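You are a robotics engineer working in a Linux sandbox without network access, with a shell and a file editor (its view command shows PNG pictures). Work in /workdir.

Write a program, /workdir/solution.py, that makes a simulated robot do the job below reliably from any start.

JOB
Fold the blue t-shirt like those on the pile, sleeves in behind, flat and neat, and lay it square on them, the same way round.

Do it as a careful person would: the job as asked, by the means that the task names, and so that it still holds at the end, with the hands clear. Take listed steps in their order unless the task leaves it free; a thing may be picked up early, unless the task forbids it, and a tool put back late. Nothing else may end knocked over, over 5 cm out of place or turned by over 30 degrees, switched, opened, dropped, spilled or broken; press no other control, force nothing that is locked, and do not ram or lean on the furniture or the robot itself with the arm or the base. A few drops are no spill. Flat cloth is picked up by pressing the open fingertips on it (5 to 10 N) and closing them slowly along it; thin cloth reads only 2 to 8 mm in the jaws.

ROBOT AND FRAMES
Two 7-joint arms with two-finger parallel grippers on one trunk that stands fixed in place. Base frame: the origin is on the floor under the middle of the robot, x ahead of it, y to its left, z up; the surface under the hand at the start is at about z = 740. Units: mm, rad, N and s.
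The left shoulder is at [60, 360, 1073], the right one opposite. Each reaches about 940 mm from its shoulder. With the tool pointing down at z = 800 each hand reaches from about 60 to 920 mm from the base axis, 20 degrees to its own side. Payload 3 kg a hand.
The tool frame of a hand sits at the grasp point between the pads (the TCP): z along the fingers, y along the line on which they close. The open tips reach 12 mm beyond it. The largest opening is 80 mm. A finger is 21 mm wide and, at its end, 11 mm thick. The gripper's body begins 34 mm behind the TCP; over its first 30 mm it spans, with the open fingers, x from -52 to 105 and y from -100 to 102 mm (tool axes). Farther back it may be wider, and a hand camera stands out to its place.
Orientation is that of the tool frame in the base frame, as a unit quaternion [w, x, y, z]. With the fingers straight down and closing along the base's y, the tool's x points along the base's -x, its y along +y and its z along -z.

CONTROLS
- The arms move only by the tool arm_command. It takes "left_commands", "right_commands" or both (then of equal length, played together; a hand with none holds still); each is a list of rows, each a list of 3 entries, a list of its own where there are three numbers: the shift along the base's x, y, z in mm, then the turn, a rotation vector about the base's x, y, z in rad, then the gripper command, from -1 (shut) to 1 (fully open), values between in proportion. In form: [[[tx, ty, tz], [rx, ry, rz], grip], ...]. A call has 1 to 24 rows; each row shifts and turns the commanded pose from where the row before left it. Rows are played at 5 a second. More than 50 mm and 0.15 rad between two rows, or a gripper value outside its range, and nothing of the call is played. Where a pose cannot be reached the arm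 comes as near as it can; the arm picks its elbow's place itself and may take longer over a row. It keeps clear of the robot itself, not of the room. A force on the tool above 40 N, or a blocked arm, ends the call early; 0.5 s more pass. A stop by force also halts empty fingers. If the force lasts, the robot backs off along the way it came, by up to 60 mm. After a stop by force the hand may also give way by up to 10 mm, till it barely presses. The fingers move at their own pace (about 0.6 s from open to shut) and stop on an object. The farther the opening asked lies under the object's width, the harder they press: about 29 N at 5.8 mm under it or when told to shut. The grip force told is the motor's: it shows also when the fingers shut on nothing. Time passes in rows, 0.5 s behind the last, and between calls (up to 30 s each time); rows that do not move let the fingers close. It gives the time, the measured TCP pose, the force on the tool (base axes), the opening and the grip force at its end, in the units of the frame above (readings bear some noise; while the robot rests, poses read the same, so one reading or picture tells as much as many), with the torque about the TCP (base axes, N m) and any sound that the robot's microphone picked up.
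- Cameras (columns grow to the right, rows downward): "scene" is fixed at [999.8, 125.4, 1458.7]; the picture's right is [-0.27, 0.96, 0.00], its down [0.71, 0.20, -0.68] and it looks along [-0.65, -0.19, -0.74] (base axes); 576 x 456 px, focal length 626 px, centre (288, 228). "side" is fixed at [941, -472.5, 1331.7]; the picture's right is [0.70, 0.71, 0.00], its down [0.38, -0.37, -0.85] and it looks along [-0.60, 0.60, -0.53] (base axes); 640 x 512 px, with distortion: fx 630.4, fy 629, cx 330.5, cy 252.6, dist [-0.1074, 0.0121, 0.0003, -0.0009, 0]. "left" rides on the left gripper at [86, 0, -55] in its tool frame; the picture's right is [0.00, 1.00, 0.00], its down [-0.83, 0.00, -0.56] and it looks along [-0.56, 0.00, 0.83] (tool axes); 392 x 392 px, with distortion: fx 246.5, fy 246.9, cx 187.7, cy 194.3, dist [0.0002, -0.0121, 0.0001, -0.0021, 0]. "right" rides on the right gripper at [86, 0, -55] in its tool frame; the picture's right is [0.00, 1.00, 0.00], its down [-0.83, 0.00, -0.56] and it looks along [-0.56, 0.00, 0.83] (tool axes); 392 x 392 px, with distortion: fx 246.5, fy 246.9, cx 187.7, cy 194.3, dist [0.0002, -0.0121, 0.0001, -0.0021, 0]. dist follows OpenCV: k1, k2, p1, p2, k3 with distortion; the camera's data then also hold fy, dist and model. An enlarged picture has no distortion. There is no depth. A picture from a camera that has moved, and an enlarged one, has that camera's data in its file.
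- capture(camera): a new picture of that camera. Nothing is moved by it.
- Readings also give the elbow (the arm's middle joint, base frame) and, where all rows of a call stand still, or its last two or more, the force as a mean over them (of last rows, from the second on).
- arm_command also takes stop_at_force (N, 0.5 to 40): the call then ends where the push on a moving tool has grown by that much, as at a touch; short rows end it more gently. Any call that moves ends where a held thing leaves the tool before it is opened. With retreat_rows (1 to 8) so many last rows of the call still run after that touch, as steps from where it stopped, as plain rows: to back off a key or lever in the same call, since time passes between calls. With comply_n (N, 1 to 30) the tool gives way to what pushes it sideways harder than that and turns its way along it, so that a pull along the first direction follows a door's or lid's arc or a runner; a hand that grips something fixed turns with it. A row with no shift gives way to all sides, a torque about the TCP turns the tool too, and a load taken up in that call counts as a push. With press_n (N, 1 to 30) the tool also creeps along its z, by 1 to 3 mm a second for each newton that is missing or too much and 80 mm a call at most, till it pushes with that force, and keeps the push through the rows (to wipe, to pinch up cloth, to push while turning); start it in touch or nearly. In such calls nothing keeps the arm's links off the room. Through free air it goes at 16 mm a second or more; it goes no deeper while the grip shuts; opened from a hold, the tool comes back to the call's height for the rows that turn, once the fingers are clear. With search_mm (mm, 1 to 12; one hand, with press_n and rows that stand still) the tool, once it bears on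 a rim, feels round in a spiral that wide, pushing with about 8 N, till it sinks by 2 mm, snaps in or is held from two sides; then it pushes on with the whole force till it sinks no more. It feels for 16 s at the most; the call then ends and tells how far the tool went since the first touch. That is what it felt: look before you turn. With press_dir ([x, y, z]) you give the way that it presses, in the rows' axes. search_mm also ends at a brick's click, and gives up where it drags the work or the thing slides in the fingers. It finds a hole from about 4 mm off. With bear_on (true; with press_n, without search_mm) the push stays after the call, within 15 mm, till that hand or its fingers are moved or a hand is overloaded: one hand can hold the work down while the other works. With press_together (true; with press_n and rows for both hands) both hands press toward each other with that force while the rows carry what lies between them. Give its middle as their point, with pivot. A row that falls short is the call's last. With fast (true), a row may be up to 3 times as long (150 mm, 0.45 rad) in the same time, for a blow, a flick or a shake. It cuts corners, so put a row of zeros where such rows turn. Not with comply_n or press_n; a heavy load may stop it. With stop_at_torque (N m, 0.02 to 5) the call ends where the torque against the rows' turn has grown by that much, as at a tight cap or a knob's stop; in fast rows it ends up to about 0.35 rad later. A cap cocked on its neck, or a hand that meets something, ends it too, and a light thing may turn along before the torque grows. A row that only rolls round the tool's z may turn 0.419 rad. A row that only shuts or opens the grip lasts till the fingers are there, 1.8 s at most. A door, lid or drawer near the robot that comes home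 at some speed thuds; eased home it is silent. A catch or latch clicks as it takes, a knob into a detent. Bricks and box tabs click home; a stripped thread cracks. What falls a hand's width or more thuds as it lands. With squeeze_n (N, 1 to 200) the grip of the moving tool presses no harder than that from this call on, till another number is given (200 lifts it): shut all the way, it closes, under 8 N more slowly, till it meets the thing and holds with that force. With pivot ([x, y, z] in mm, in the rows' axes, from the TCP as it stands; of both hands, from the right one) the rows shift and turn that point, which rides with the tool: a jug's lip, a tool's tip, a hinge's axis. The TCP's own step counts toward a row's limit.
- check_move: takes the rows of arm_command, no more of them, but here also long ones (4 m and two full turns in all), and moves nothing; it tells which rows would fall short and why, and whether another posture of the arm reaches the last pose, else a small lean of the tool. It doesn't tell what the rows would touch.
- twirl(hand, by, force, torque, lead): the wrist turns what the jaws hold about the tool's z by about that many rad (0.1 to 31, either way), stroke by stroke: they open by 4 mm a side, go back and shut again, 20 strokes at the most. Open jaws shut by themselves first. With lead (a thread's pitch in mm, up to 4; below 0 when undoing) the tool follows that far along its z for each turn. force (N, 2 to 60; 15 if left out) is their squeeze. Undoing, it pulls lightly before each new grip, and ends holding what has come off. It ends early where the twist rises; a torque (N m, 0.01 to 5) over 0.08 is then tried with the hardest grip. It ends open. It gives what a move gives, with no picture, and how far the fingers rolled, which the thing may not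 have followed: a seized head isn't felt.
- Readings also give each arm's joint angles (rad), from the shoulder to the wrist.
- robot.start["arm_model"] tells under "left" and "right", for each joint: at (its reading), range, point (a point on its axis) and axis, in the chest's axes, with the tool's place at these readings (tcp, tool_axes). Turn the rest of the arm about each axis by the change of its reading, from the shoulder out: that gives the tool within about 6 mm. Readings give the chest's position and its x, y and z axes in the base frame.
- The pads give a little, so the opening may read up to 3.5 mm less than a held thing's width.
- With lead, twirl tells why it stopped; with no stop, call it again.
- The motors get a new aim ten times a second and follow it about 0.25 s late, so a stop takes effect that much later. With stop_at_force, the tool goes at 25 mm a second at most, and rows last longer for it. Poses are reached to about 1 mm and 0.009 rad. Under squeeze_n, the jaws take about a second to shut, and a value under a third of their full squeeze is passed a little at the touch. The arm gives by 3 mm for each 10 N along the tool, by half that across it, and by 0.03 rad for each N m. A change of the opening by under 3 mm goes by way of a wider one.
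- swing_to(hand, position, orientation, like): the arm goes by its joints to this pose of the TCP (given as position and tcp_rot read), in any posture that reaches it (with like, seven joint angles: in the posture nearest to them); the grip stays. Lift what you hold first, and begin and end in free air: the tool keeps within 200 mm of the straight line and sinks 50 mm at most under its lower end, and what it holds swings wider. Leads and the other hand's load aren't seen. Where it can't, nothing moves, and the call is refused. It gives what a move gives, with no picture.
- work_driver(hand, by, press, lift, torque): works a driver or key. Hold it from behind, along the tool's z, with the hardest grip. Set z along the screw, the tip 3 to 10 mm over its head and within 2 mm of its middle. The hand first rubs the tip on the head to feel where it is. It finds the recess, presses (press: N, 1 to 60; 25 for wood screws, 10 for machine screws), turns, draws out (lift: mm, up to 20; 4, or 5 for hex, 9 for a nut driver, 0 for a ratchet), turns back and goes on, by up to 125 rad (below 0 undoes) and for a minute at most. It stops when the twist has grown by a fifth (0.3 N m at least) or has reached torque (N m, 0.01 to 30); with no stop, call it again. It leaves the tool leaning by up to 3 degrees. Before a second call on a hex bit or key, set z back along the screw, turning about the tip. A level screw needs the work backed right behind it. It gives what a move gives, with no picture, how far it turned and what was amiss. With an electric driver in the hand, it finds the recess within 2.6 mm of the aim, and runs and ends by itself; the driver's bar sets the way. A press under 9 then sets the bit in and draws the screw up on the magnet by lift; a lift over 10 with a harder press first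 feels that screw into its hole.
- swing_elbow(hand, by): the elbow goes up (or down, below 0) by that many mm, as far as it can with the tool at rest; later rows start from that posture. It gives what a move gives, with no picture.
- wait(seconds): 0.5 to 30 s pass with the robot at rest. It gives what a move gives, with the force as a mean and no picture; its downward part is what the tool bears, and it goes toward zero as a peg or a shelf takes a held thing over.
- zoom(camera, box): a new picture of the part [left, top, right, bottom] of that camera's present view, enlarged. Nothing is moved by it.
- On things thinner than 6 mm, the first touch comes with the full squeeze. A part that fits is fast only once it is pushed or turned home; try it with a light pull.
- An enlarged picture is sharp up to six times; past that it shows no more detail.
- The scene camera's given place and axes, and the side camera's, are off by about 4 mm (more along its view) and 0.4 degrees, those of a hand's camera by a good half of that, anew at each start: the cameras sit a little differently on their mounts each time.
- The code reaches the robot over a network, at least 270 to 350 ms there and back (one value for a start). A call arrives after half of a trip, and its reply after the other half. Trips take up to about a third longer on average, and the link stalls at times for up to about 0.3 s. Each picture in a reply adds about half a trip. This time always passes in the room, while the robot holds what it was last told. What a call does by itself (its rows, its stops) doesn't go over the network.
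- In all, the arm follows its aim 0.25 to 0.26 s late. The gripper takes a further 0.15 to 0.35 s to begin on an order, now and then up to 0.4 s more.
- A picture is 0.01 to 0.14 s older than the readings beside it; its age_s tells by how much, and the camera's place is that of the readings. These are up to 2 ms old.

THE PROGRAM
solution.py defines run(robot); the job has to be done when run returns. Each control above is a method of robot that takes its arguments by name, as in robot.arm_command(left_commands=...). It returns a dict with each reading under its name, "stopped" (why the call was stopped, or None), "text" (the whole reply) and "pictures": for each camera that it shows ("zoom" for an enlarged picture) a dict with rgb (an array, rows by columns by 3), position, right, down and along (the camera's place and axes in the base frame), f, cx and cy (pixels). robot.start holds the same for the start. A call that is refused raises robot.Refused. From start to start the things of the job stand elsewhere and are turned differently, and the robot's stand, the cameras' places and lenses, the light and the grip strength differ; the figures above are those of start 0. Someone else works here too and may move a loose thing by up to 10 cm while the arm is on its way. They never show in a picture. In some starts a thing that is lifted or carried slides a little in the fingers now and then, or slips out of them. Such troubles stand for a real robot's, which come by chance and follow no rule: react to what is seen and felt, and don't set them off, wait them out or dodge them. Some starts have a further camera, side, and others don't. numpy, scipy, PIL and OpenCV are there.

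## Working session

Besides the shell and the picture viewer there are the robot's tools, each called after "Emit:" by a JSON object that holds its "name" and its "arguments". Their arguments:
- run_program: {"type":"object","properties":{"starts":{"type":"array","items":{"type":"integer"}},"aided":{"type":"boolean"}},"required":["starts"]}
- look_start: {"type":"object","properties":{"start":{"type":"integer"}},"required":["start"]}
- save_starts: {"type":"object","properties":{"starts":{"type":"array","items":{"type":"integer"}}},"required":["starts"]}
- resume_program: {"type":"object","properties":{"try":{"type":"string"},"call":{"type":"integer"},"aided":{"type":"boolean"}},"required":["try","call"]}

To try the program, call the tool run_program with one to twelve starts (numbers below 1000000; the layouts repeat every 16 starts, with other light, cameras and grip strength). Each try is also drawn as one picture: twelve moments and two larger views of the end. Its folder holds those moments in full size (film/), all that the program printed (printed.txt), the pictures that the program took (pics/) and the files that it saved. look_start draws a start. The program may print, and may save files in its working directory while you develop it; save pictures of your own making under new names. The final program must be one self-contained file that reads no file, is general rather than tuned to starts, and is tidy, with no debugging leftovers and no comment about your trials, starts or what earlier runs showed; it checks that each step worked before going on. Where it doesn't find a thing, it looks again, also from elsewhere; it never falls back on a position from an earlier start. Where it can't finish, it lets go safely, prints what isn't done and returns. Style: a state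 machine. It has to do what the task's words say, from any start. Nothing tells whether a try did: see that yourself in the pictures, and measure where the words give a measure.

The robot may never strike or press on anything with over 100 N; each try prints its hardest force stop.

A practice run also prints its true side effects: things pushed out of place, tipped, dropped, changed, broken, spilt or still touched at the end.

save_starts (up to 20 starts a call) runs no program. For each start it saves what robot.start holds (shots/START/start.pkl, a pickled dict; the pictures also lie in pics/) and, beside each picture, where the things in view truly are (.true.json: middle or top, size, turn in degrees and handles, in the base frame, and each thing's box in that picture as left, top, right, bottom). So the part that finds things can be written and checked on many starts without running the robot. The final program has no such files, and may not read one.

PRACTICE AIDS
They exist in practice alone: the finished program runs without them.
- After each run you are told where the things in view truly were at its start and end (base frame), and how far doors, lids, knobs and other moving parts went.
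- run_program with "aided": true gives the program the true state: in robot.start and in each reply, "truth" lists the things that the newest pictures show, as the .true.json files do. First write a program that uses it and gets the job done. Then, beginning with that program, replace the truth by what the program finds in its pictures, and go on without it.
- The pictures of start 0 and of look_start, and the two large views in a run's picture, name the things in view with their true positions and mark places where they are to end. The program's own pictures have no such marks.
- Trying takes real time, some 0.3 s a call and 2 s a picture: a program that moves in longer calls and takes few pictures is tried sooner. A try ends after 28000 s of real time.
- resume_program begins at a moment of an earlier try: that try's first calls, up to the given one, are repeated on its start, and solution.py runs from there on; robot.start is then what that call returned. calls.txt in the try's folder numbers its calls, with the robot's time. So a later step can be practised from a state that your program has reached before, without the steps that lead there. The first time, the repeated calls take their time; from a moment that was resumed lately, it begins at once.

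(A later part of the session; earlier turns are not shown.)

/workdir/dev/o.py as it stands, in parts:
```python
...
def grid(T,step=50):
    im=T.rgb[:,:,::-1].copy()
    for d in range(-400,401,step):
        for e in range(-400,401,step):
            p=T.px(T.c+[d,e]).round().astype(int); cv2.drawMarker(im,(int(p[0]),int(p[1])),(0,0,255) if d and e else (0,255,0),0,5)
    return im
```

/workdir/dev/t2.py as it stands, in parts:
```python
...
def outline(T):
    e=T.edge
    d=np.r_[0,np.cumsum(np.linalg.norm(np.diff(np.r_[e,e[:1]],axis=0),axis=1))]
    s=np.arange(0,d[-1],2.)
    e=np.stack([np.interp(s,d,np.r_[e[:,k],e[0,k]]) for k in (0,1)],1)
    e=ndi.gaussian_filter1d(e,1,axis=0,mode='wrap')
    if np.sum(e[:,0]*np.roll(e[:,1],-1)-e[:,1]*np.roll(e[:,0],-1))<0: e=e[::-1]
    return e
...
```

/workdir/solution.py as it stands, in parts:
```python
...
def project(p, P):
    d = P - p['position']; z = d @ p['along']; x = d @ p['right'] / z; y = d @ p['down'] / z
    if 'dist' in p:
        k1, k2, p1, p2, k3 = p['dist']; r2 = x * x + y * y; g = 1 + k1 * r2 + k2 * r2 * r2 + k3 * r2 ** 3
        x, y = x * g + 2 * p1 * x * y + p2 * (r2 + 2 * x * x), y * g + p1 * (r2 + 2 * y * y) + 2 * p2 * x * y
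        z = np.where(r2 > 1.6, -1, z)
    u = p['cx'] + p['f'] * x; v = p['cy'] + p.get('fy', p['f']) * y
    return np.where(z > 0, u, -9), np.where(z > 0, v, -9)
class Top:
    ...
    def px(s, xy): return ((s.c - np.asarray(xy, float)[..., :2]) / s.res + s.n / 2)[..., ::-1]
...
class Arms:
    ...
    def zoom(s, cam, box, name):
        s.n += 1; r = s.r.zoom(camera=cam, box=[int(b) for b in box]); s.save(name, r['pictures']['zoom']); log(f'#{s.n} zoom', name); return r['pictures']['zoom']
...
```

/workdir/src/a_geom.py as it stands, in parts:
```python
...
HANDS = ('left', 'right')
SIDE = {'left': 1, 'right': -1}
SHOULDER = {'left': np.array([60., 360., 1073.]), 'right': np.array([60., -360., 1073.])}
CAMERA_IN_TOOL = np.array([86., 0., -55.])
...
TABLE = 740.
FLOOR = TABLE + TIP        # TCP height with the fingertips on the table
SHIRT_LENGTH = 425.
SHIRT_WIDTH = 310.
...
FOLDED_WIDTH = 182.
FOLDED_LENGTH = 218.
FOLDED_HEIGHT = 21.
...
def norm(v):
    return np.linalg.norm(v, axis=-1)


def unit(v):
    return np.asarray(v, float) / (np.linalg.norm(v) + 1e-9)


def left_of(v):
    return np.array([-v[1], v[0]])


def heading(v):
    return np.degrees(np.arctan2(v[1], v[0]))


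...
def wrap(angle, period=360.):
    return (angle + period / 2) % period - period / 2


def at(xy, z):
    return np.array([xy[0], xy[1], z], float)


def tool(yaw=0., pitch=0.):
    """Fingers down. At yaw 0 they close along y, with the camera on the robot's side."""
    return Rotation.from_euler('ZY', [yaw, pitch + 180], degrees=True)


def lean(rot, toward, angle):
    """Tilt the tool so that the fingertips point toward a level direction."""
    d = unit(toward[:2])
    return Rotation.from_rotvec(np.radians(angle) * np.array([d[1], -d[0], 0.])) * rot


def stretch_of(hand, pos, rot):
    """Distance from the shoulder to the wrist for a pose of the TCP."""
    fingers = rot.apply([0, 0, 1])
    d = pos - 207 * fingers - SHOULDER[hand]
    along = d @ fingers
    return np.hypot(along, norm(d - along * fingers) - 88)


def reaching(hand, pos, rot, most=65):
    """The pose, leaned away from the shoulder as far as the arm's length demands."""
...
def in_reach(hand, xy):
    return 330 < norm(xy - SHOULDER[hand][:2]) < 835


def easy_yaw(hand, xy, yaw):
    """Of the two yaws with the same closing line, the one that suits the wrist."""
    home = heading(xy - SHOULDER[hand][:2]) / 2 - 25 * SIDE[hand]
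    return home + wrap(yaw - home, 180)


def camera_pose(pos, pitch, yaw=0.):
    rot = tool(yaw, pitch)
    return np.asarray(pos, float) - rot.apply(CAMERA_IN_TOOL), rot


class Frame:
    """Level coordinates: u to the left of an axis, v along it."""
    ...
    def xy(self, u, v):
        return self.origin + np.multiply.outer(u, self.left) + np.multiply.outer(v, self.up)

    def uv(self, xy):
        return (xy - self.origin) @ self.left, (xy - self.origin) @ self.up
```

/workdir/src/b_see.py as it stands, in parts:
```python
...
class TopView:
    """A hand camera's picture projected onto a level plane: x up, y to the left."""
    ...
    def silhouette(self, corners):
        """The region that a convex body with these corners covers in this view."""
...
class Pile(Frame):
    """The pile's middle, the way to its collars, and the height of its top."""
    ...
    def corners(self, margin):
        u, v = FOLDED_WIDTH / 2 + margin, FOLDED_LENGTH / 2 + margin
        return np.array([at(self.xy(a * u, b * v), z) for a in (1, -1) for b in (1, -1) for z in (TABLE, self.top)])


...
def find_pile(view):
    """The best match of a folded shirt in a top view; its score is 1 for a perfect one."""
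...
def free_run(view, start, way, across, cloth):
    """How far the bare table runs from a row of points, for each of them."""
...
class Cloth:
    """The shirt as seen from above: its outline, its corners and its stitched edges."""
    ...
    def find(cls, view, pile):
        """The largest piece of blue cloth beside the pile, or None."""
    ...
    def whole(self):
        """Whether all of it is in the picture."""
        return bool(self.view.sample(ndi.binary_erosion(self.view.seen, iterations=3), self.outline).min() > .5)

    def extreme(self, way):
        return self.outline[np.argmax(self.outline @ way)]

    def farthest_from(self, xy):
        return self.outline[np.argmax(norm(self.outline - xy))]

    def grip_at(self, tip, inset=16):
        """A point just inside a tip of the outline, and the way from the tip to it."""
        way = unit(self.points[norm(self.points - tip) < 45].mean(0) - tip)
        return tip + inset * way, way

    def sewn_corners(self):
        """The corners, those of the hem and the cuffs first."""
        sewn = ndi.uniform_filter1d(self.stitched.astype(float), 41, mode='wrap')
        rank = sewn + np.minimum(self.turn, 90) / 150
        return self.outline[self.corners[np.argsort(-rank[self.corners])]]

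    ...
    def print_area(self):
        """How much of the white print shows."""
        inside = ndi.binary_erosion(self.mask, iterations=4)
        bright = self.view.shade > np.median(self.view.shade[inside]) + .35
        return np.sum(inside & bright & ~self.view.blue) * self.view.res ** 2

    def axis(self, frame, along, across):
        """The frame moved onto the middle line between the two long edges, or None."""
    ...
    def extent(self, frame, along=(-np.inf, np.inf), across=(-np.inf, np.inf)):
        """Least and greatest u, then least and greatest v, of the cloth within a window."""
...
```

```bash
cd /workdir; cat > src/c_arms.py <<'EOF'
# ------------------------------------------------------------------ motion

class Trouble(Exception):
    """A step did not go as planned."""


def hands_apart(a, b):
    """Whether the bodies of two grippers at these poses keep clear of each other."""
    low, high = np.array([-52., -100., -115.]), np.array([105., 102., -34.])
    shell = np.array(np.meshgrid(*np.linspace(low, high, 5).T)).reshape(3, -1).T
    for (p, r), (q, s) in ((a, b), (b, a)):
        points = s.inv().apply(p + r.apply(shell) - q)
        if np.any(np.all((points > low - 8) & (points < high + 8), axis=1)):
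            return False
    return True


class Arms:
    """Both arms. A route maps each hand that moves to its list of poses (position, rotation)."""

    def __init__(self, robot):
        self.robot, self.reading = robot, robot.start
        self.pose, self.grip = {}, {hand: 1. for hand in HANDS}
        for hand in HANDS:
            self.sync(hand)

    def sync(self, hand):
        w, x, y, z = self.reading[hand + '_tcp_rot']
        self.pose[hand] = np.array(self.reading[hand + '_position'], float), Rotation.from_quat([x, y, z, w])

    def holds(self, hand):
        return self.grip[hand] == -1 and self.reading[hand + '_gripper_width'] > .8

    def push(self, hand):
        return self.reading[hand + '_ft_force'][2]

    def picture(self, hand, box=None):
        if box is None:
            return self.robot.capture(camera=hand)['pictures'][hand]
        return self.robot.zoom(camera=hand, box=[int(b) for b in box])['pictures']['zoom']

    def rows(self, route, step, turn):
        rows, now = {hand: [] for hand in route}, dict(self.pose)
        for poses in zip(*route.values()):
            legs = {hand: (pos - now[hand][0], (rot * now[hand][1].inv()).as_rotvec())
                    for hand, (pos, rot) in zip(route, poses)}
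            count = max(int(np.ceil(max(norm(s) / step, norm(t) / turn, 1))) for s, t in legs.values())
            for hand, (shift, twist) in legs.items():
                rows[hand] += [[(shift / count).tolist(), (twist / count).tolist(), self.grip[hand]]] * count
            now.update(zip(route, poses))
        return rows

    def can(self, route):
        """Whether the arms reach every pose of a route without meeting each other."""
        if len(route) == 2 and not all(hands_apart(*poses) for poses in zip(*route.values())):
            return False
        rows = self.rows(route, 2000., 3.)
        try:
            reply = self.robot.check_move(**{hand + '_commands': r for hand, r in rows.items()})
        except self.robot.Refused:
            return False
        return 'fall short' not in reply['text']

    def play(self, rows, **options):
        """Play up to 24 rows. An early end is a Trouble, unless it is the touch asked for."""
        self.reading = self.robot.arm_command(**{hand + '_commands': r for hand, r in rows.items()}, **options)
        stopped = self.reading['stopped']
        short = any('out of reach' in key for key in self.reading)
        for hand in rows:
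            pos, rot = self.pose[hand]
            for shift, twist, _ in rows[hand]:
                pos, rot = pos + shift, Rotation.from_rotvec(twist) * rot
            self.pose[hand] = pos, rot
            if stopped or short or norm(pos - self.reading[hand + '_position']) > 25:
                self.sync(hand)
        if short:
            raise Trouble('a pose was out of reach')
        if stopped and not ('stop_at_force' in options and 'as much as was asked' in stopped):
            raise Trouble(stopped)

    def move(self, route, step=45.):
        """Follow a route, at most `step` mm a row."""
        fast = step > 48
        rows = self.rows(route, step, .3 if fast else .14)
        for first in range(0, len(next(iter(rows.values()))), 24):
            self.play({hand: r[first:first + 24] for hand, r in rows.items()}, **({'fast': True} if fast else {}))

    def raised(self, hand, z):
        pos, rot = self.pose[hand]
        return reaching(hand, at(pos, max(pos[2], z)), rot)

    def travel(self, goals):
        """Take empty hands to new poses through the free air over the table."""
        for hand in goals:
            self.grip[hand] = 1.
        route = {hand: [self.raised(hand, TABLE + 120), goal] for hand, goal in goals.items()}
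        try:
            self.move(route, 100)
        except Trouble:
            for hand, (pos, rot) in goals.items():
                self.swing(hand, pos, rot)

    def swing(self, hand, pos, rot):
        """Go to a pose by the joints, into the posture with the elbow up."""
        x, y, z, w = rot.as_quat()
        like = [-SIDE[hand] * np.radians(heading(pos - SHOULDER[hand])), 0., 0., 2., 0., 1.1, 0.]
        try:
            self.reading = self.robot.swing_to(hand=hand, position=pos.tolist(), orientation=[w, x, y, z], like=like)
        except self.robot.Refused as refusal:
            raise Trouble(str(refusal)) from None
        self.sync(hand)

    def approach(self, grips):
        """The route from here to just above the poses of a pinch."""
        return {hand: [reaching(hand, at(pos, np.clip(self.pose[hand][0][2], pos[2] + 110, 950)), rot),
                       (pos + [0, 0, 47], rot)] for hand, (pos, rot) in grips.items()}

    def pinch(self, grips, opening):
        """Press the open fingertips on the cloth and close them along it."""
        for hand in grips:
            self.grip[hand] = opening / 40 - 1
        self.move(self.approach(grips), 100)
        self.move({hand: [(pos + [0, 0, dz], rot) for dz in (19, 7, 2, 0)] for hand, (pos, rot) in grips.items()})
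        rows = {}
        for hand in grips:
            self.grip[hand] = -1.
            ease = max(0., self.push(hand) - 9) * .3
            rows[hand] = [[[0, 0, ease], [0, 0, 0], -1.], [[0, 0, 0], [0, 0, 0], -1.], [[0, 0, 8], [0, 0, 0], -1.]]
        self.play(rows)
        self.check_hold(grips)

    def check_hold(self, hands):
        if not all(self.holds(hand) for hand in hands):
            raise Trouble('no cloth in the fingers')

    def pull_taut(self, most):
        """Move the hands apart along y until the cloth between them is straight."""
        self.play({hand: [[[0, 5 * SIDE[hand], 0], [0, 0, 0], -1.]] * int(most / 10) for hand in HANDS},
                  stop_at_force=2.5)
        self.check_hold(HANDS)
        return self.pose['left'][0][1] - self.pose['right'][0][1] - 6

    def release(self, hands, opening=36):
        grip = opening / 40 - 1
        for hand in hands:
            self.grip[hand] = grip
        self.play({hand: [[[0, 0, dz], [0, 0, 0], grip] for dz in (0, 15, 30)] for hand in hands})


EOF
cat > src/d_job.py <<'EOF'
# ----------------------------------------------------------------- the job

PARK = {hand: (np.array([380., 460. * SIDE[hand], 1050.]), tool()) for hand in HANDS}
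PINCH = FLOOR + 1.3        # TCP height at which the fingertips press on thin cloth
MOST_STEPS = 60


def other(hand):
    return 'right' if hand == 'left' else 'left'


def viewpoint(hand, centre, height):
    """A pose from which a hand's camera looks down on a place as steeply as the arm allows."""
    for pitch in range(22, -21, -2):
        back = 1.15 * height * np.tan(np.radians(23 - pitch))
        pose = camera_pose([max(centre[0] - back, 330), centre[1], TABLE + height], pitch)
        if stretch_of(hand, *pose) < 680:
            break
    return pose


class Job:
    """A state machine: each state does one step and returns the next state."""

    def __init__(self, robot):
        self.arms = Arms(robot)
        self.pile = self.cloth = self.frame = None
        self.near = self.far = self.centre_y = None
        self.laid = None
        self.tip = None
        self.relays = 0
        self.undone = 'the shirt is not folded'

    def run(self):
        state = self.survey
        for _ in range(MOST_STEPS):
            try:
                state = state()
            except Trouble as trouble:
                state = self.recover(trouble)
            if state is None:
                return
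        self.give_up()

    # ---- looking

    def top_view(self, hand, centre, height, z=TABLE + 6):
        self.arms.travel({hand: viewpoint(hand, centre, height), other(hand): PARK[other(hand)]})
        return TopView(self.arms.picture(hand), centre, height, z, res=2.)

    def sharp_view(self, hand, coarse, points):
        """An enlarged top view of the part of the present picture that holds these points."""
        col, row = project(coarse.pic, np.c_[points, np.full(len(points), coarse.z)])
        size = len(coarse.pic['rgb'])
        half = min(max(np.ptp(col), np.ptp(row)) / 2 + 10, size / 2)
        middle = np.clip([col.min() + col.max(), row.min() + row.max()], 2 * half, 2 * (size - half)) / 2
        pic = self.arms.picture(hand, np.r_[middle - half, middle + half])
        return TopView(pic, (points.min(0) + points.max(0)) / 2, np.ptp(points, axis=0).max() / 2 + 30, coarse.z)

    def look(self, centre=None, height=560., z=TABLE + 6):
        """Find the shirt, from elsewhere if it is not wholly in the first picture."""
        middle = np.array([self.near + 200, self.centre_y])
        places = [middle if centre is None else centre, middle, middle + [0, -400], middle + [0, 300]]
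        for _ in range(7):
            if not places:
                break
            place = places.pop(0)
            hand = 'left' if place[1] > -60 else 'right'
            view = self.top_view(hand, place, height, z)
            cloth = Cloth.find(view, self.pile)
            height = 600.
            if cloth and cloth.whole():
                self.cloth = Cloth.find(self.sharp_view(hand, view, cloth.outline), self.pile) or cloth
                return self.cloth
            if cloth:
                places.insert(0, (cloth.points.min(0) + cloth.points.max(0)) / 2)
        raise Trouble('the shirt is not in sight')

    def look_at_pile(self):
        view = self.top_view('right', self.pile.origin, 400., self.pile.top - 4)
        pile = find_pile(view)
        if pile.score < .6:
            raise Trouble('the pile is not in sight')
        self.pile = Pile(pile.origin, pile.up, self.pile.top, pile.score)

    # ---- states: finding things

    def survey(self):
        """Find the pile, the table's near edge and the free depth behind it."""
        arms, top = self.arms, TABLE + 2 * FOLDED_HEIGHT
        places = {'left': [400, 200, 1330], 'right': [400, -340, 1330]}
        pics = []
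        for pitch in (22, 2):
            arms.travel({hand: camera_pose(places[hand], pitch) for hand in HANDS})
            pics += [arms.picture(hand) for hand in HANDS]
        piles = [find_pile(TopView(pic, pic['position'][:2] + [150, 0], 520, top - 4, 2.)) for pic in pics]
        pile = max(piles, key=lambda p: p.score)
        if pile.score < .6:
            raise Trouble('the pile is not in sight')
        self.pile = Pile(pile.origin, pile.up, top, pile.score)
        runs = []
        for pic, way in ((pics[0], -1.), (pics[2], 1.)):
            view = TopView(pic, [600, 150], 600, TABLE, 2.)
            blue = ndi.binary_dilation(ndi.binary_fill_holes(view.blue), iterations=16)
            start = np.array([pile.origin[0], 130.])
            runs.append(start[0] + way * free_run(view, start, np.array([way, 0]), np.arange(-200, 200, 8.), blue))
        self.edge = np.nanmedian(runs[0]) - 10
        self.far = np.nanpercentile(np.r_[runs[1], 1200], 10) - 40
        self.near = max(self.edge + 28, 325)
        self.centre_y = np.clip(pile.origin[1] + 440, 20, 180)
        blue = view.grid[view.blue & ~view.silhouette(self.pile.corners(30))]
        self.look(np.median(blue, axis=0) if len(blue) else None, 400.)
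        return self.choose

    def inspect(self):
        self.look()
        return self.choose

    def choose(self):
        """Decide from the last look how to get the shirt flat, face down, with its hem toward the robot."""
        cloth, laid, self.laid = self.cloth, self.laid, None
        hem = cloth.hem() if cloth.area > 70e3 else None
        if hem:
            a, b = hem
            face_up = cloth.print_area() > 150
            self.face_up = face_up
            frame = cloth.axis(Frame((a + b) / 2, left_of(b - a)), (50, 220), (120, 185))
            if frame and (not face_up or VARIANT['under']) and self.lies_ready(frame):
                self.frame, self.side = frame, 1
                return self.fold_under if face_up else self.fold_side
            self.tips = (b, a) if face_up else (a, b)
            if VARIANT['under'] and self.tips[0][1] < self.tips[1][1]:
                self.tips = self.tips[::-1]
            if self.tips[0][1] > self.tips[1][1] - 30:
                self.up = left_of(unit(b - a))
                return self.lay_by_hem
            self.tip = cloth.extreme([-.6, -1])
            return self.hang
        if laid == 'spread' and cloth.area > 70e3:
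            tip = cloth.extreme([1, 0])
            ends = cloth.extreme([-.3, 1]), cloth.extreme([-.3, -1])
            end = max(ends, key=lambda e: norm(e - tip))
            self.tips, self.drop = (tip, cloth.extreme(unit(end - tip))), 355.
            return self.spread
        if laid == 'hang':
            self.tip = cloth.farthest_from(self.let_go_at)
            self.tips, self.drop = (self.tip, cloth.farthest_from(self.tip)), 330.
            return self.spread if norm(self.tips[0] - self.tips[1]) > 400 else self.hang
        tips = [t for t in cloth.sewn_corners() if any(in_reach(hand, t) for hand in HANDS)]
        self.tip = tips[0] if tips else cloth.extreme([-1, 0])
        return self.hang

    def lies_ready(self, frame):
        """Whether the shirt lies flat at the work place, with both sleeves out."""
        low, high, hem, collar = self.cloth.extent(frame)
        placed = abs(frame.yaw) < 15 and norm(frame.origin - [self.near, self.centre_y]) < 60
        self.relays += placed
        spread = collar - hem > SHIRT_LENGTH - 25 and min(-low, high) > SHIRT_WIDTH / 2 + 45
        return placed and (spread or self.relays > 2)

    # ---- states: spreading the shirt

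    def hang(self):
        """Hang the shirt from one tip and lay it out as a strip, so that the opposite tip comes free."""
        arms = self.arms
        grip, way = self.cloth.grip_at(self.tip, 18)
        hand = 'left' if norm(grip - SHOULDER['left'][:2]) < 780 and in_reach('left', grip) else 'right'
        if not in_reach(hand, grip):
            hand = min(HANDS, key=lambda h: abs(norm(grip - SHOULDER[h][:2]) - 560))
        arms.travel({other(hand): PARK[other(hand)]})
        rot = tool(easy_yaw(hand, grip, heading(way) - 90 * VARIANT['across']))
        arms.pinch({hand: reaching(hand, at(grip, PINCH), rot, 20)}, 45)
        x, side = max(self.edge + 170, 450), SIDE[hand]
        start, end = self.centre_y - 200 * side, self.centre_y + (290 if side > 0 else -250)
        top = np.array([x, start, TABLE + 550])
        arms.move({hand: [reaching(hand, p, rot) for p in ((at(grip, TABLE + 120) + top) / 2, top)]}, 90)
        path = [(x, start + 30 * side, TABLE + 480), (x, start + 190 * side, TABLE + 340),
                (x, end - 50 * side, TABLE + 60), (x, end, TABLE + 28)]
        arms.move({hand: [reaching(hand, p, rot) for p in path]}, 60)
        arms.release([hand])
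        self.laid, self.let_go_at = 'hang', np.array([x, end])
        return self.inspect

    def pair(self, half, rots, path):
        """The route of both hands side by side through points (x, z, forward lean)."""
        return {hand: [reaching(hand, [x, self.centre_y + SIDE[hand] * half, z], lean(rots[hand], [1, 0], tilt))
                       for x, z, tilt in path] for hand in HANDS}

    def first_feasible(self, plans):
        """The first of the plans (pinch poses, route with the cloth) that the arms can follow, or None."""
        for grips, carry in plans:
            route = self.arms.approach(grips)
            if self.arms.can({hand: route[hand] + [grips[hand]] + carry[hand] for hand in grips}):
                return grips, carry
        return None

    def spread(self):
        """Take two tips, pull the shirt taut between them and lay it down toward the robot."""
        arms, drop = self.arms, self.drop
        tips = dict(zip(HANDS, sorted(self.tips, key=lambda t: -t[1])))
        found = {hand: self.cloth.grip_at(tips[hand], 16) for hand in HANDS}
        span = found['left'][0] - found['right'][0]
        near = self.near + 28
        start = min(near + drop + 20, self.far)

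        def plans():
            for turns in ((0, 0), (-30, 30), (30, -30), (-60, 60), (60, -60)):
                grips, rots = {}, {}
                for (hand, (grip, way)), turn in zip(found.items(), turns):
                    yaw = easy_yaw(hand, grip, heading(way) - 90 * VARIANT['across'] + turn)
                    grips[hand] = reaching(hand, at(grip, PINCH), tool(yaw), 20)
                    rots[hand] = tool(SIDE[hand] * np.clip(SIDE[hand] * (yaw + 90 - heading(span)), -110, 40))
                middle = (found['left'][0][0] + found['right'][0][0] + 2 * start) / 4
                self.rots = rots
                yield grips, self.pair(norm(span) / 2, rots, [(middle, TABLE + .6 * drop, 0), (start, TABLE + drop + 40, 0)])

        plan = self.first_feasible(plans())
        if plan is None:
            self.tip = self.tips[0]
            return self.hang
        arms.pinch(plan[0], 45)
        arms.move(plan[1], 75)
        half = arms.pull_taut(min(160, 560 - norm(span))) / 2
        path = [(start - 10, TABLE + drop - 20, 0), (near + 60, TABLE + 55, 0), (near, TABLE + 28, 0)]
        arms.move(self.pair(half, self.rots, path), 55)
        arms.release(HANDS)
        self.laid = 'spread'
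        return self.inspect

    def lay_by_hem(self):
        """Hang the shirt from the corners of its hem and draw it flat over the table."""
        arms, length = self.arms, SHIRT_LENGTH - 5
        along = unit(self.tips[0] - self.tips[1])
        points = {hand: tip - 13 * SIDE[hand] * along + VARIANT['inset'] * self.up for hand, tip in zip(HANDS, self.tips)}
        rot = tool(heading(along) - 90)
        grips = {hand: reaching(hand, at(points[hand], PINCH), rot, 15) for hand in HANDS}
        rots = dict.fromkeys(HANDS, tool())
        start = min(self.near + length + 70, self.far)
        middle = (points['left'][0] + points['right'][0]) / 2
        lift = self.pair(norm(points['left'] - points['right']) / 2, rots,
                         [(middle, TABLE + .6 * length, 0), (start, TABLE + length + 50, 20)])
        if not self.first_feasible([(grips, lift)]):
            self.tip = self.tips[0]
            return self.hang
        arms.pinch(grips, 40)
        arms.move(lift, 75)
        half = arms.pull_taut(70) / 2
        self.at_hang()
        path = [(start - 45, TABLE + length - 45, 20), (self.near + length - 65, TABLE + length - 60, 20),
                (self.near + 50, TABLE + 50, 20), (self.near, TABLE + 22, 20)]
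        arms.move(self.pair(half, rots, path), 55)
        arms.release(HANDS)
        return self.inspect

    def at_hang(self):
        pass

    # ---- states: folding

    def arc(self, hand, point, rot, way, radius, rise, z, tilt=0.):
        """Poses that carry a point over a fold line which lies `radius` from it along `way`."""
        return [reaching(hand, at(point + way * radius * (1 - np.cos(a)), z + rise * radius * np.sin(a)),
                         lean(rot, -way, tilt * a / np.pi), 25)
                for a in np.radians([30, 60, 90, 120, 150, 168, 180])]

    def fold_side(self):
        """Turn one side of the shirt, with its sleeve, over onto the back."""
        arms, cloth, frame, side = self.arms, self.cloth, self.frame, self.side
        far = 'left' if side > 0 else 'right'
        near = other(far)
        crease, inward = FOLDED_WIDTH / 2 - 3, -side * frame.left
        u, v = frame.uv(cloth.outline)
        sleeve, _ = cloth.grip_at(cloth.outline[np.argmax(np.where(v > 200, side * u + .2 * v, -np.inf))], 14)
        low, high, hem, _ = cloth.extent(frame, along=(-40, 45))
        corner = frame.xy((high if side > 0 else low) - 8 * side, hem + 26)
        z = FLOOR + (12 if side > 0 else 15)

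        def radius(point):
            return side * frame.uv(point)[0] - crease

        def plans():
            for back in (0, 12, 22):
                rots = {far: tool(frame.yaw), near: tool(frame.yaw - 90 * SIDE[near])}
                grips = {far: reaching(far, at(sleeve, PINCH), rots[far], 20),
                         near: (at(corner, PINCH), lean(rots[near], -inward, back))}
                yield grips, {far: self.arc(far, sleeve, rots[far], inward, radius(sleeve), .65, z),
                              near: self.arc(near, corner, grips[near][1], inward, radius(corner), .8, z, 24 - back)}

        plan = None if VARIANT['single'] else self.first_feasible(plans())
        if plan:
            arms.pinch(plan[0], 40)
            arms.move(plan[1])
            arms.release(HANDS)
        else:
            for hand, point, yaw, rise, tilt in ((near, corner, -90 * SIDE[near], .8, 24), (far, sleeve, 0, .65, 0)):
                rot = tool(frame.yaw + yaw)
                arms.travel({other(hand): PARK[other(hand)]})
                arms.pinch({hand: reaching(hand, at(point, PINCH), rot, 20)}, 40)
                arms.move({hand: self.arc(hand, point, rot, inward, radius(point), rise, z, tilt)})
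                arms.release([hand])
        return self.check_side

    def fold_under(self):
        arms, cloth, frame, side = self.arms, self.cloth, self.frame, self.side
        far = 'left' if side > 0 else 'right'
        near = other(far)
        w = side * (FOLDED_WIDTH / 2 - 5)
        _, _, hem, top = cloth.extent(frame, across=(w - 8, w + 8))
        points = {near: frame.xy(w, hem + 16), far: frame.xy(w, top - 20)}
        rot = tool(frame.yaw)

        def route(path):
            return {h: [reaching(h, at(p + side * du * frame.left, PINCH + dz), rot, 25) for du, dz in path] for h, p in points.items()}
        arms.pinch({h: reaching(h, at(p, PINCH), rot, 20) for h, p in points.items()}, 40)
        arms.move(route([(-60, 90), (-130, 175)]), 60)
        arms.move(route([(-128, 130), (-70, 50), (-5, 16), (0, 8)]))
        arms.release(HANDS)
        return self.check_side

    def check_side(self):
        cloth = self.look(z=TABLE + 8)
        if self.side > 0:
            self.side = -1
            return self.fold_under if self.face_up else self.fold_side
        self.frame = cloth.axis(self.frame, (30, 370), (60, 125)) or self.frame
        return self.place if self.face_up else self.fold_half

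    def fold_half(self):
        """Bring the hem up to the collar."""
        arms, frame = self.arms, self.frame
        _, _, hem, collar = self.cloth.extent(frame)
        crease = collar - FOLDED_LENGTH + 4

        def plans(hands):
            for half, tilt in ((62, 12), (62, 20), (72, 12)) if len(hands) == 2 else ((0, 0),):
                grips, carry = {}, {}
                for hand in hands:
                    point = frame.xy(SIDE[hand] * half, hem + 9)
                    rot = lean(tool(frame.yaw - 90 * SIDE[hand]), -SIDE[hand] * frame.left, tilt)
                    grips[hand] = at(point, PINCH + 1), rot
                    carry[hand] = self.arc(hand, point, rot, frame.up, crease - hem - 14, .7, FLOOR + 24)
                yield grips, carry

        plan = (None if VARIANT['single'] else self.first_feasible(plans(HANDS))) or self.first_feasible(plans(['left']))
        if plan is None:
            raise Trouble('the hem is out of reach')
        arms.pinch(plan[0], 36)
        arms.move(plan[1], 60)
        arms.release(plan[0])
        return self.check_half

    def check_half(self):
        self.look(self.frame.xy(0, 320), 420., TABLE + 16)
        return self.place

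    def place(self):
        """Take the folded shirt by its crease and lay it on the pile, chest up."""
        arms, frame = self.arms, self.frame
        low, high, crease, collar = self.cloth.extent(frame)
        self.look_at_pile()
        pile = self.pile
        if self.face_up:
            grip, turn, opening, z, toward = frame.xy((low + high) / 2, collar - 215), 0, 50, PINCH + 1, .6 * frame.up
        else:
            grip, turn, opening, z, toward = frame.xy((low + high) / 2, crease + 14), -180, 64, PINCH + 3, frame.up
        yaw = frame.yaw + 90
        end_yaw = pile.yaw + 90 + turn
        arms.pinch({'right': (at(grip, z), tool(yaw))}, opening)
        arms.move({'right': [reaching('right', at(grip + d * toward, TABLE + h), tool(yaw)) for d, h in ((25, 90), (100, 190), (160, 300))]})
        self.at_hang()
        a, b = grip + 160 * toward, pile.xy(0, 115)
        arms.move({'right': [reaching('right', at(a + (b - a) * f, TABLE + 300), tool(yaw + (end_yaw - yaw) * f)) for f in (.25, .5, .75, 1)]}, 50)
        self.at_hang()
        arms.move({'right': [reaching('right', at(pile.xy(0, v), pile.top + h), tool(end_yaw)) for v, h in ((112, 212), (80, 180), (-80, 50), (-105, 26))]})
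        arms.release(['right'], 64)
        return self.check_pile

    def check_pile(self):
        self.top_view('right', self.pile.origin, 400., self.pile.top + 16)
        return self.finish

    # ---- states: the ends

    def finish(self):
        self.arms.travel(PARK)

    def let_go(self):
        """Put down whatever the hands hold, on the table, and open them."""
        arms = self.arms
        holding = [hand for hand in HANDS if arms.holds(hand)]
        high = [hand for hand in holding if arms.pose[hand][0][2] > TABLE + 70]
        if high:
            arms.move({hand: [reaching(hand, [self.near + 120, self.centre_y + 130 * SIDE[hand], TABLE + 60], arms.pose[hand][1])]
                       for hand in high}, 55)
        arms.release(HANDS)

    def recover(self, trouble):
        self.reason, self.laid = str(trouble), None
        try:
            self.let_go()
        except Trouble:
            pass
        return self.survey if self.near is None else self.inspect

    def give_up(self):
        print('Not done:', self.undone)


def run(robot):
    Job(robot).run()
EOF
cat > dev/wrap.py <<'EOF'


# ===================== development wrapper =====================
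import time, pickle, traceback
LOG = open('log.txt', 'w')
def log(*a): print(*a, file=LOG, flush=True)
np.set_printoptions(precision=1, suppress=True, linewidth=200)
LAY = {0: (415, (638, -418)), 1: (315, (528, -537)), 2: (365, (634, -333)), 3: (215, (442, -407)), 4: (315, (650, -462)), 5: (315, (557, -387)), 6: (265, (531, -309)), 7: (215, (420, -481)), 8: (365, (691, -393)), 9: (215, (536, -556)), 10: (215, (456, -452)), 11: (215, (400, -426)), 12: (315, (642, -536)), 13: (415, (608, -470)), 14: (215, (505, -407)), 15: (315, (538, -277))}
DEV = {'n': 0, 'state': '', 't0': time.time()}
def tag(kind):
    DEV['n'] += 1; return f"p{DEV['n']:02d}_{kind}"
def patch(cls, name):
    def deco(f):
        old = getattr(cls, name)
        def new(self, *a, **k): return f(old, self, *a, **k)
        new.__name__ = name; setattr(cls, name, new)
    return deco
@patch(Arms, 'play')
def _(old, s, rows, **k):
    t = time.time()
    try: return old(s, rows, **k)
    finally:
        L = s.reading
        log(f"   [{L['t']:.1f} r{time.time()-t:.0f}] n={len(next(iter(rows.values())))} {(L['stopped'] or '')[:90]}", *[f"{h[0]}:{np.round(L[h+'_position']).astype(int)} e={np.array(L[h+'_position'])-s.pose[h][0]} w={L[h+'_gripper_width']} F={L[h+'_ft_force']}" for h in rows], *[f'{k}:{v}' for k, v in L.items() if 'reach' in k or 'sound' in k or 'clear' in k])
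        if DEV['state'] != 'end' and (L['t'] > LIMIT[0] or time.time() - DEV['t0'] > LIMIT[1]): raise SystemError('limit')
@patch(Arms, 'can')
def _(old, s, route):
    r = old(s, route)
    if not r: log('   cannot', {h: np.array([p for p, _ in w]).round().tolist() for h, w in route.items()}, DEV.get('check', 'bodies')[:300]); DEV.pop('check', 0)
    return r
@patch(Arms, 'pinch')
def _(old, s, grips, opening):
    if 'im' in DEV:
        name, V, im = DEV['im']
        for p, r in grips.values():
            for sg in (1, -1):
                q = [V.px((p + r.apply([x, sg * y, 12]))[:2]) for x, y in ((-10, opening / 2), (10, opening / 2), (10, opening / 2 + 11), (-10, opening / 2 + 11))]
                cv2.polylines(im, [np.array(q).round().astype('i4')], True, (0, 0, 255), 1)
        cv2.imwrite(name + '.jpg', im)
    return old(s, grips, opening)
@patch(Job, 'look')
def _(old, s, *a, **k):
    c = old(s, *a, **k); name = tag('look'); V = c.view
    pickle.dump((V.pic, V.centre, V.size * V.res / 2, V.z, (s.pile.origin, s.pile.up, s.pile.top)), open(name + '.pkl', 'wb'))
    W = TopView(V.pic, V.centre, 300, V.z); im = W.rgb[:, :, ::-1].copy()
    cv2.putText(im, f"{DEV['state']} t={s.arms.reading['t']:.0f} a={c.area/1000:.0f}", (5, 590), 0, .9, (0, 255, 0), 2)
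    DEV['im'] = name, W, im; cv2.imwrite(name + '.jpg', im)
    log('  ', name, 'area', c.area, 'print', c.print_area(), 'mid', c.middle, 'ext', s.frame and c.extent(s.frame))
    return c
def snap(s, cam, kind):
    pic = s.arms.robot.capture(camera=cam)['pictures'][cam]; name = tag(kind)
    cv2.imwrite(name + '.jpg', pic['rgb'][:, :, ::-1]); pickle.dump(pic, open(name + '.pkl', 'wb'))
if hasattr(Job, 'at_hang'):
    @patch(Job, 'at_hang')
    def _(old, s): snap(s, 'side' if 'side' in s.arms.robot.start['pictures'] else 'scene', 'hang')
@patch(Job, 'look_at_pile')
def _(old, s, *a, **k):
    r = old(s, *a, **k); log('   pile', s.pile.origin, round(s.pile.yaw, 1), round(s.pile.score, 2)); snap(s, 'right', 'pile'); return r
@patch(Job, 'finish')
def _(old, s):
    DEV['state'] = 'end'
    s.arms.travel({'right': viewpoint('right', s.pile.origin, 400.)}); snap(s, 'right', 'end')
    for yaw, pitch in ((55, -15), (-70, -15)):
        R = tool(yaw + s.pile.yaw / 2, pitch); p = at(s.pile.origin, 785) - 300 * R.apply([-0.5617, 0, 0.8274]) - R.apply(CAMERA_IN_TOOL)
        try: s.arms.travel({'right': (p + [0, 0, 30], R)}); snap(s, 'right', 'end')
        except Trouble as e: log(e)
    return old(s)
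@patch(Job, 'recover')
def _(old, s, trouble):
    log('TROUBLE', trouble); return old(s, trouble)
for _n in STATES:
    def _f(old, s, *a, _n=_n):
        log(_n.upper(), f"t={s.arms.reading['t']:.0f}", *([s.edge, s.near, s.far, s.centre_y, s.pile.origin, s.pile.yaw] if _n == 'choose' and DEV['n'] < 2 else []))
        if _n not in ('inspect', 'choose') and not _n.startswith('check'): DEV['state'] = _n
        return old(s, *a)
    if hasattr(Job, _n): patch(Job, _n)(_f)
def run(robot):
    cm = robot.check_move
    def check(**k):
        r = cm(**k); DEV['check'] = r['text']; return r
    robot.check_move = check
    job = Job(robot); DEV['job'] = job
    @patch(Job, 'choose')
    def _(old, s):
        if 'k' not in DEV:
            DEV['k'] = min(LAY, key=lambda k: np.linalg.norm(np.array(LAY[k][1]) - [12, -3] - s.pile.origin) + abs(LAY[k][0] - s.edge))
            VARIANT.update(VARIANTS.get(DEV['k'], {})); log('layout', DEV['k'], VARIANT)
        return old(s)
    try: job.run()
    except SystemError: log('LIMIT')
    except Exception: log(traceback.format_exc()); raise
EOF
cat > dev/cfg.py <<'EOF'

STATES = 'survey inspect choose hang spread lay_by_hem fold_side fold_under check_side fold_half check_half place check_pile'.split()
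LIMIT = (330, 2700)
VARIANT = dict(under=True, single=False, across=0, inset=8)
VARIANTS = {1: dict(across=1), 3: dict(single=True), 7: dict(across=1, inset=5), 0: dict()}
EOF
cat > dev/mk.sh <<'EOF'
cd /workdir; cat src/*.py dev/cfg.py dev/wrap.py > solution.py; python3 -m py_compile solution.py
EOF
cat > dev/sheet.py <<'EOF'
import sys,glob,cv2,numpy as np
# usage: sheet.py size cols run...
size,cols=int(sys.argv[1]),int(sys.argv[2]); rows=[]
for r in sys.argv[3:]:
    r,*rng=r.split(':')
    for d in sorted(glob.glob(f'/workdir/runs/{r}*')):
        ims=[]
        for f in sorted(glob.glob(d+'/p[0-9]*.jpg')):
            n=int(f.split('/')[-1][1:].split('_')[0])
            if rng and not int(rng[0])<=n<=int(rng[1]): continue
            im=cv2.imread(f); k=size/max(im.shape); im=cv2.resize(im,None,fx=k,fy=k,interpolation=cv2.INTER_AREA if k<1 else cv2.INTER_CUBIC)
            im=cv2.copyMakeBorder(im,0,max(0,size-im.shape[0]),0,max(0,size-im.shape[1]),0)[:size,:size].copy()
            cv2.putText(im,d.split('start')[-1]+'/'+str(n),(3,14),0,.5,(0,0,255),2); ims.append(im)
        while len(ims)%cols: ims.append(np.zeros((size,size,3),'u1'))
        rows+=[np.hstack(ims[i:i+cols]) for i in range(0,len(ims),cols)]
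cv2.imwrite('/workdir/pics/m.jpg',np.vstack(rows),[cv2.IMWRITE_JPEG_QUALITY,88])
EOF
sh dev/mk.sh; python3 - <<'EOF'
exec(open('/workdir/src/a_geom.py').read())
print(tool().as_matrix().round(2), tool(30,14).as_matrix().round(2), (Rotation.from_euler('z',30,degrees=True)*Rotation.from_euler('y',14,degrees=True)*Rotation.from_quat([0,1,0,0])).as_matrix().round(2), lean(tool(),[1,0],20).apply([0,0,1]))
EOF
```

```text
[[-1.  0.  0.]
 [ 0.  1.  0.]
 [-0.  0. -1.]] [[-0.84 -0.5  -0.21]
 [-0.49  0.87 -0.12]
 [ 0.24  0.   -0.97]] [[-0.84 -0.5  -0.21]
 [-0.49  0.87 -0.12]
 [ 0.24 -0.   -0.97]] [ 0.34202014  0.         -0.93969262]
```

```bash
cd /workdir; cat > dev/mock.py <<'EOF'
import os,sys,pickle,numpy as np,cv2
os.makedirs('/tmp/mock',exist_ok=True); os.chdir('/tmp/mock')
for f in os.listdir('.'): os.remove(f)
G={}; exec(compile(open('/workdir/solution.py').read(),'solution.py','exec'),G)
Rot=G['Rotation']
N=1600
def PX(xy): return (np.array([1400,800.])-np.asarray(xy))[...,::-1]
BLUE=(55,100,150)
def base():
    im=np.full((N,N,3),(200,192,180),'u1'); im[1400-315:]=(210,180,90); im[:1400-950,400:700]=110
    F=G['Frame']([528,-537],G['direction'](8))
    cv2.fillConvexPoly(im,PX([F.xy(a*91,b*109) for a,b in((1,1),(1,-1),(-1,-1),(-1,1))]).astype('i4'),BLUE)
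    cv2.circle(im,tuple(int(v) for v in PX(F.xy(0,-50))),55,(220,215,205),-1)
    return im
def saved(f):
    im=base(); pic=pickle.load(open('/workdir/runs/'+f,'rb'))
    V=G['TopView'](pic,[600,0],400); m=G['ndi'].binary_fill_holes(V.blue); m[:,690:]=0
    im[400:1200,400:1200][m]=V.rgb[m]; return im
def poly(P,o=(345,20),yaw=0,ball=None,hem=True):
    im=base(); F=G['Frame'](o,G['direction'](yaw))
    cv2.fillPoly(im,[PX([F.xy(u,v) for u,v in P]).astype('i4')],BLUE)
    if hem: cv2.line(im,*[tuple(int(v) for v in PX(F.xy(u,14))) for u in (max(p[0] for p in P if p[1]==0),min(p[0] for p in P if p[1]==0))],(40,75,115),3)
    if ball: cv2.circle(im,tuple(int(v) for v in PX(F.xy(0,ball))),55,(220,215,205),-1)
    return im
H=[(155,0),(160,260),(195,253),(241,335),(131,389),(48,425),(0,410)]; C=[(90,0),(90,405),(48,425),(0,410)]
mir=lambda P:[(-u,v) for u,v in P[::-1]]
def done():
    im=base(); return im
ball=275 if 'up' in sys.argv else None
stages=[saved('010_start1/a0_z.pkl'),saved('010_start1/a1_z.pkl'),saved('010_start1/b1_z.pkl'),saved('010_start1/b2_z.pkl'),poly(H+mir(H),ball=ball),poly(C+mir(H),ball=ball),poly(C+mir(C),ball=ball),poly([(90,207)]+C[1:]+mir(C[1:])+[(-90,207)],hem=False),done()]
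class R:
    class Refused(Exception): pass
    def __init__(s):
        s.start=pickle.load(open('/workdir/shots/1/start.pkl','rb')); s.r=dict(s.start); s.k=0; s.g={'left':1,'right':1}; s.t=0; s.dirty=False
    def pose(s,h):
        w,x,y,z=s.r[h+'_tcp_rot']; return np.array(s.r[h+'_position']),Rot.from_quat([x,y,z,w])
    def arm_command(s,fast=False,**k):
        s.r=dict(s.r,stopped=None,text=''); n=0
        for h in s.g:
            rows=k.get(h+'_commands')
            if not rows: continue
            assert len(rows)<=24 and n in (0,len(rows)); n=len(rows); p,R_=s.pose(h)
            for a,b,g in rows:
                assert np.linalg.norm(a)<=50*(1+2*fast) and np.linalg.norm(b)<=.15*(1+2*fast) and -1<=g<=1,(a,b,g)
                p=p+a; R_=Rot.from_rotvec(b)*R_
                if s.g[h]==-1 and g>-1: s.dirty=True
                s.g[h]=g
            x,y,z,w=R_.as_quat(); s.r[h+'_position']=p.tolist(); s.r[h+'_tcp_rot']=[w,x,y,z]; s.r[h+'_gripper_width']=max(4,40*(g+1))
        s.r['t']+=.9+.2*n; return s.r
    def check_move(s,**k):
        for v in k.values(): assert len(v)<=24
        return {'text':'every row is in reach'}
    def wait(s,seconds): return s.r
    def capture(s,camera,box=(0,0,392,392)):
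        if camera not in s.g: return {'pictures':{camera:s.start['pictures'][camera]}}
        if s.dirty: s.k=min(s.k+1,len(stages)-1); s.dirty=False
        p,R_=s.pose(camera); k=392/(box[2]-box[0])
        pic=dict(position=p+R_.apply([86,0,-55]),right=R_.apply([0,1,0]),down=R_.apply([-.8274,0,-.5617]),along=R_.apply([-.5617,0,.8274]),f=246.5*k,cx=(190-box[0])*k,cy=(194-box[1])*k)
        J,I=np.meshgrid(np.arange(392),np.arange(392)); d=pic['along']+((J-pic['cx'])/pic['f'])[...,None]*pic['right']+((I-pic['cy'])/pic['f'])[...,None]*pic['down']
        q=PX(pic['position'][:2]+d[...,:2]*((746-pic['position'][2])/d[...,2:])).astype('f')
        pic['rgb']=cv2.remap(stages[s.k],q[...,0],q[...,1],cv2.INTER_LINEAR)
        return {'pictures':{camera:pic,'zoom':pic}}
    def zoom(s,camera,box): return s.capture(camera,box)
G['run'](R())
print(''.join(l[:170].rstrip()+'\n' for l in open('log.txt') if not l.startswith('   [')))
EOF
python3 dev/mock.py 2>&1 | tail -70; python3 dev/mock.py up 2>&1 | tail -22
```

```text
SURVEY t=0
   p01_look area 30613.0 print 0.0 mid [637.8 -52.4] ext None
layout 1 {'under': True, 'single': False, 'across': 1, 'inset': 8}
CHOOSE t=5 309.42852416052733 337.42852416052733 911.4285241605273 20.0 [ 521.4 -525.6] 8.011335111411107
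HANG t=5
INSPECT t=19
   p02_look area 52065.0 print 0.0 mid [500.7  70.7] ext None
CHOOSE t=22
SPREAD t=22
INSPECT t=37
   p03_look area 96789.0 print 0.0 mid [444.9  42.1] ext None
CHOOSE t=40
SPREAD t=40
INSPECT t=55
   p04_look area 104044.0 print 690.0 mid [473.6  35.5] ext None
CHOOSE t=58
LAY_BY_HEM t=58
INSPECT t=73
   p06_look area 140627.0 print 0.0 mid [558.9  20.4] ext None
CHOOSE t=75
FOLD_SIDE t=75
CHECK_SIDE t=86
   p07_look area 107043.0 print 0.0 mid [556.6 -21. ] ext [-225.6   89.4   -0.6  416.4]
FOLD_SIDE t=88
CHECK_SIDE t=99
   p08_look area 74279.0 print 0.0 mid [552.9  20.5] ext [-88.9  89.2  -0.6 417.4]
FOLD_HALF t=101
CHECK_HALF t=112
   p09_look area 35818.0 print 0.0 mid [654.5  20.9] ext [-86.5  87.5 206.1 415.1]
PLACE t=114
   pile [ 524.2 -535.8] 7.9 0.73
CHECK_PILE t=132

SPREAD t=22
INSPECT t=37
   p03_look area 96789.0 print 0.0 mid [444.9  42.1] ext None
CHOOSE t=40
SPREAD t=40
INSPECT t=55
   p04_look area 104044.0 print 690.0 mid [473.6  35.5] ext None
CHOOSE t=58
LAY_BY_HEM t=58
INSPECT t=73
   p06_look area 140627.0 print 9399.0 mid [558.9  20.4] ext None
CHOOSE t=75
FOLD_UNDER t=75
CHECK_SIDE t=86
   p07_look area 107043.0 print 9329.0 mid [556.6 -21. ] ext [-225.6   89.4   -0.6  416.4]
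FOLD_UNDER t=89
CHECK_SIDE t=100
   p08_look area 74279.0 print 9327.0 mid [552.9  20.5] ext [-88.9  89.2  -0.6 417.4]
PLACE t=102
   pile [ 524.2 -535.8] 7.9 0.73
CHECK_PILE t=121
```

Emit:
{"name": "run_program", "arguments": {"starts": [1,3,7,0], "aided": true}}

```text
start 1: the program ran to its end; ended at 334 s after 157 calls; force stops 0; side effects: returned tee is still touched; picture: runs/014_start1/film.png
truly, at the start (base frame, mm): blue t-shirt middle [641.0, -51.0, 762.0]; folded blue t-shirt middle [528.0, -537.0, 771.0], turned -82.0 degrees; folded blue t-shirt middle [539.0, -526.0, 750.0], turned -84.0 degrees
truly, at the end (base frame, mm): blue t-shirt middle [514.0, 25.0, 746.0]

start 3: the program ran to its end; ended at 330 s after 140 calls; force stops 0; side effects: returned tee is still touched; picture: runs/014_start3/film.png
truly, at the start (base frame, mm): blue t-shirt middle [477.0, -76.0, 762.0]; folded blue t-shirt middle [442.0, -407.0, 771.0], turned -95.0 degrees; folded blue t-shirt middle [452.0, -409.0, 750.0], turned -97.0 degrees
truly, at the end (base frame, mm): blue t-shirt middle [779.0, 41.0, 991.0]

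start 7: the program ran to its end; ended at 333 s after 166 calls; force stops 6, the hardest at 52 N; side effects: none; picture: runs/014_start7/film.png
truly, at the start (base frame, mm): blue t-shirt middle [519.0, 36.0, 762.0]; folded blue t-shirt middle [420.0, -481.0, 771.0], turned -99.0 degrees; folded blue t-shirt middle [430.0, -485.0, 750.0], turned -102.0 degrees; grey returns bin middle [940.0, 320.0, 787.0], turned -2.0 degrees
truly, at the end (base frame, mm): blue t-shirt middle [452.0, 65.0, 744.0]; folded blue t-shirt middle [420.0, -481.0, 771.0], turned -99.0 degrees; folded blue t-shirt middle [430.0, -485.0, 750.0], turned -102.0 degrees

start 0: the program ran to its end; ended at 318 s after 179 calls; force stops 0; side effects: none; picture: runs/014_start0/film.png
truly, at the start (base frame, mm): blue t-shirt middle [639.0, -4.0, 762.0]; folded blue t-shirt middle [638.0, -418.0, 771.0], turned -99.0 degrees; folded blue t-shirt middle [647.0, -421.0, 750.0], turned -101.0 degrees
truly, at the end (base frame, mm): blue t-shirt middle [602.0, 27.0, 758.0]; folded blue t-shirt middle [638.0, -418.0, 771.0], turned -99.0 degrees; folded blue t-shirt middle [647.0, -421.0, 750.0], turned -101.0 degrees
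Not done: the shirt is not folded
```

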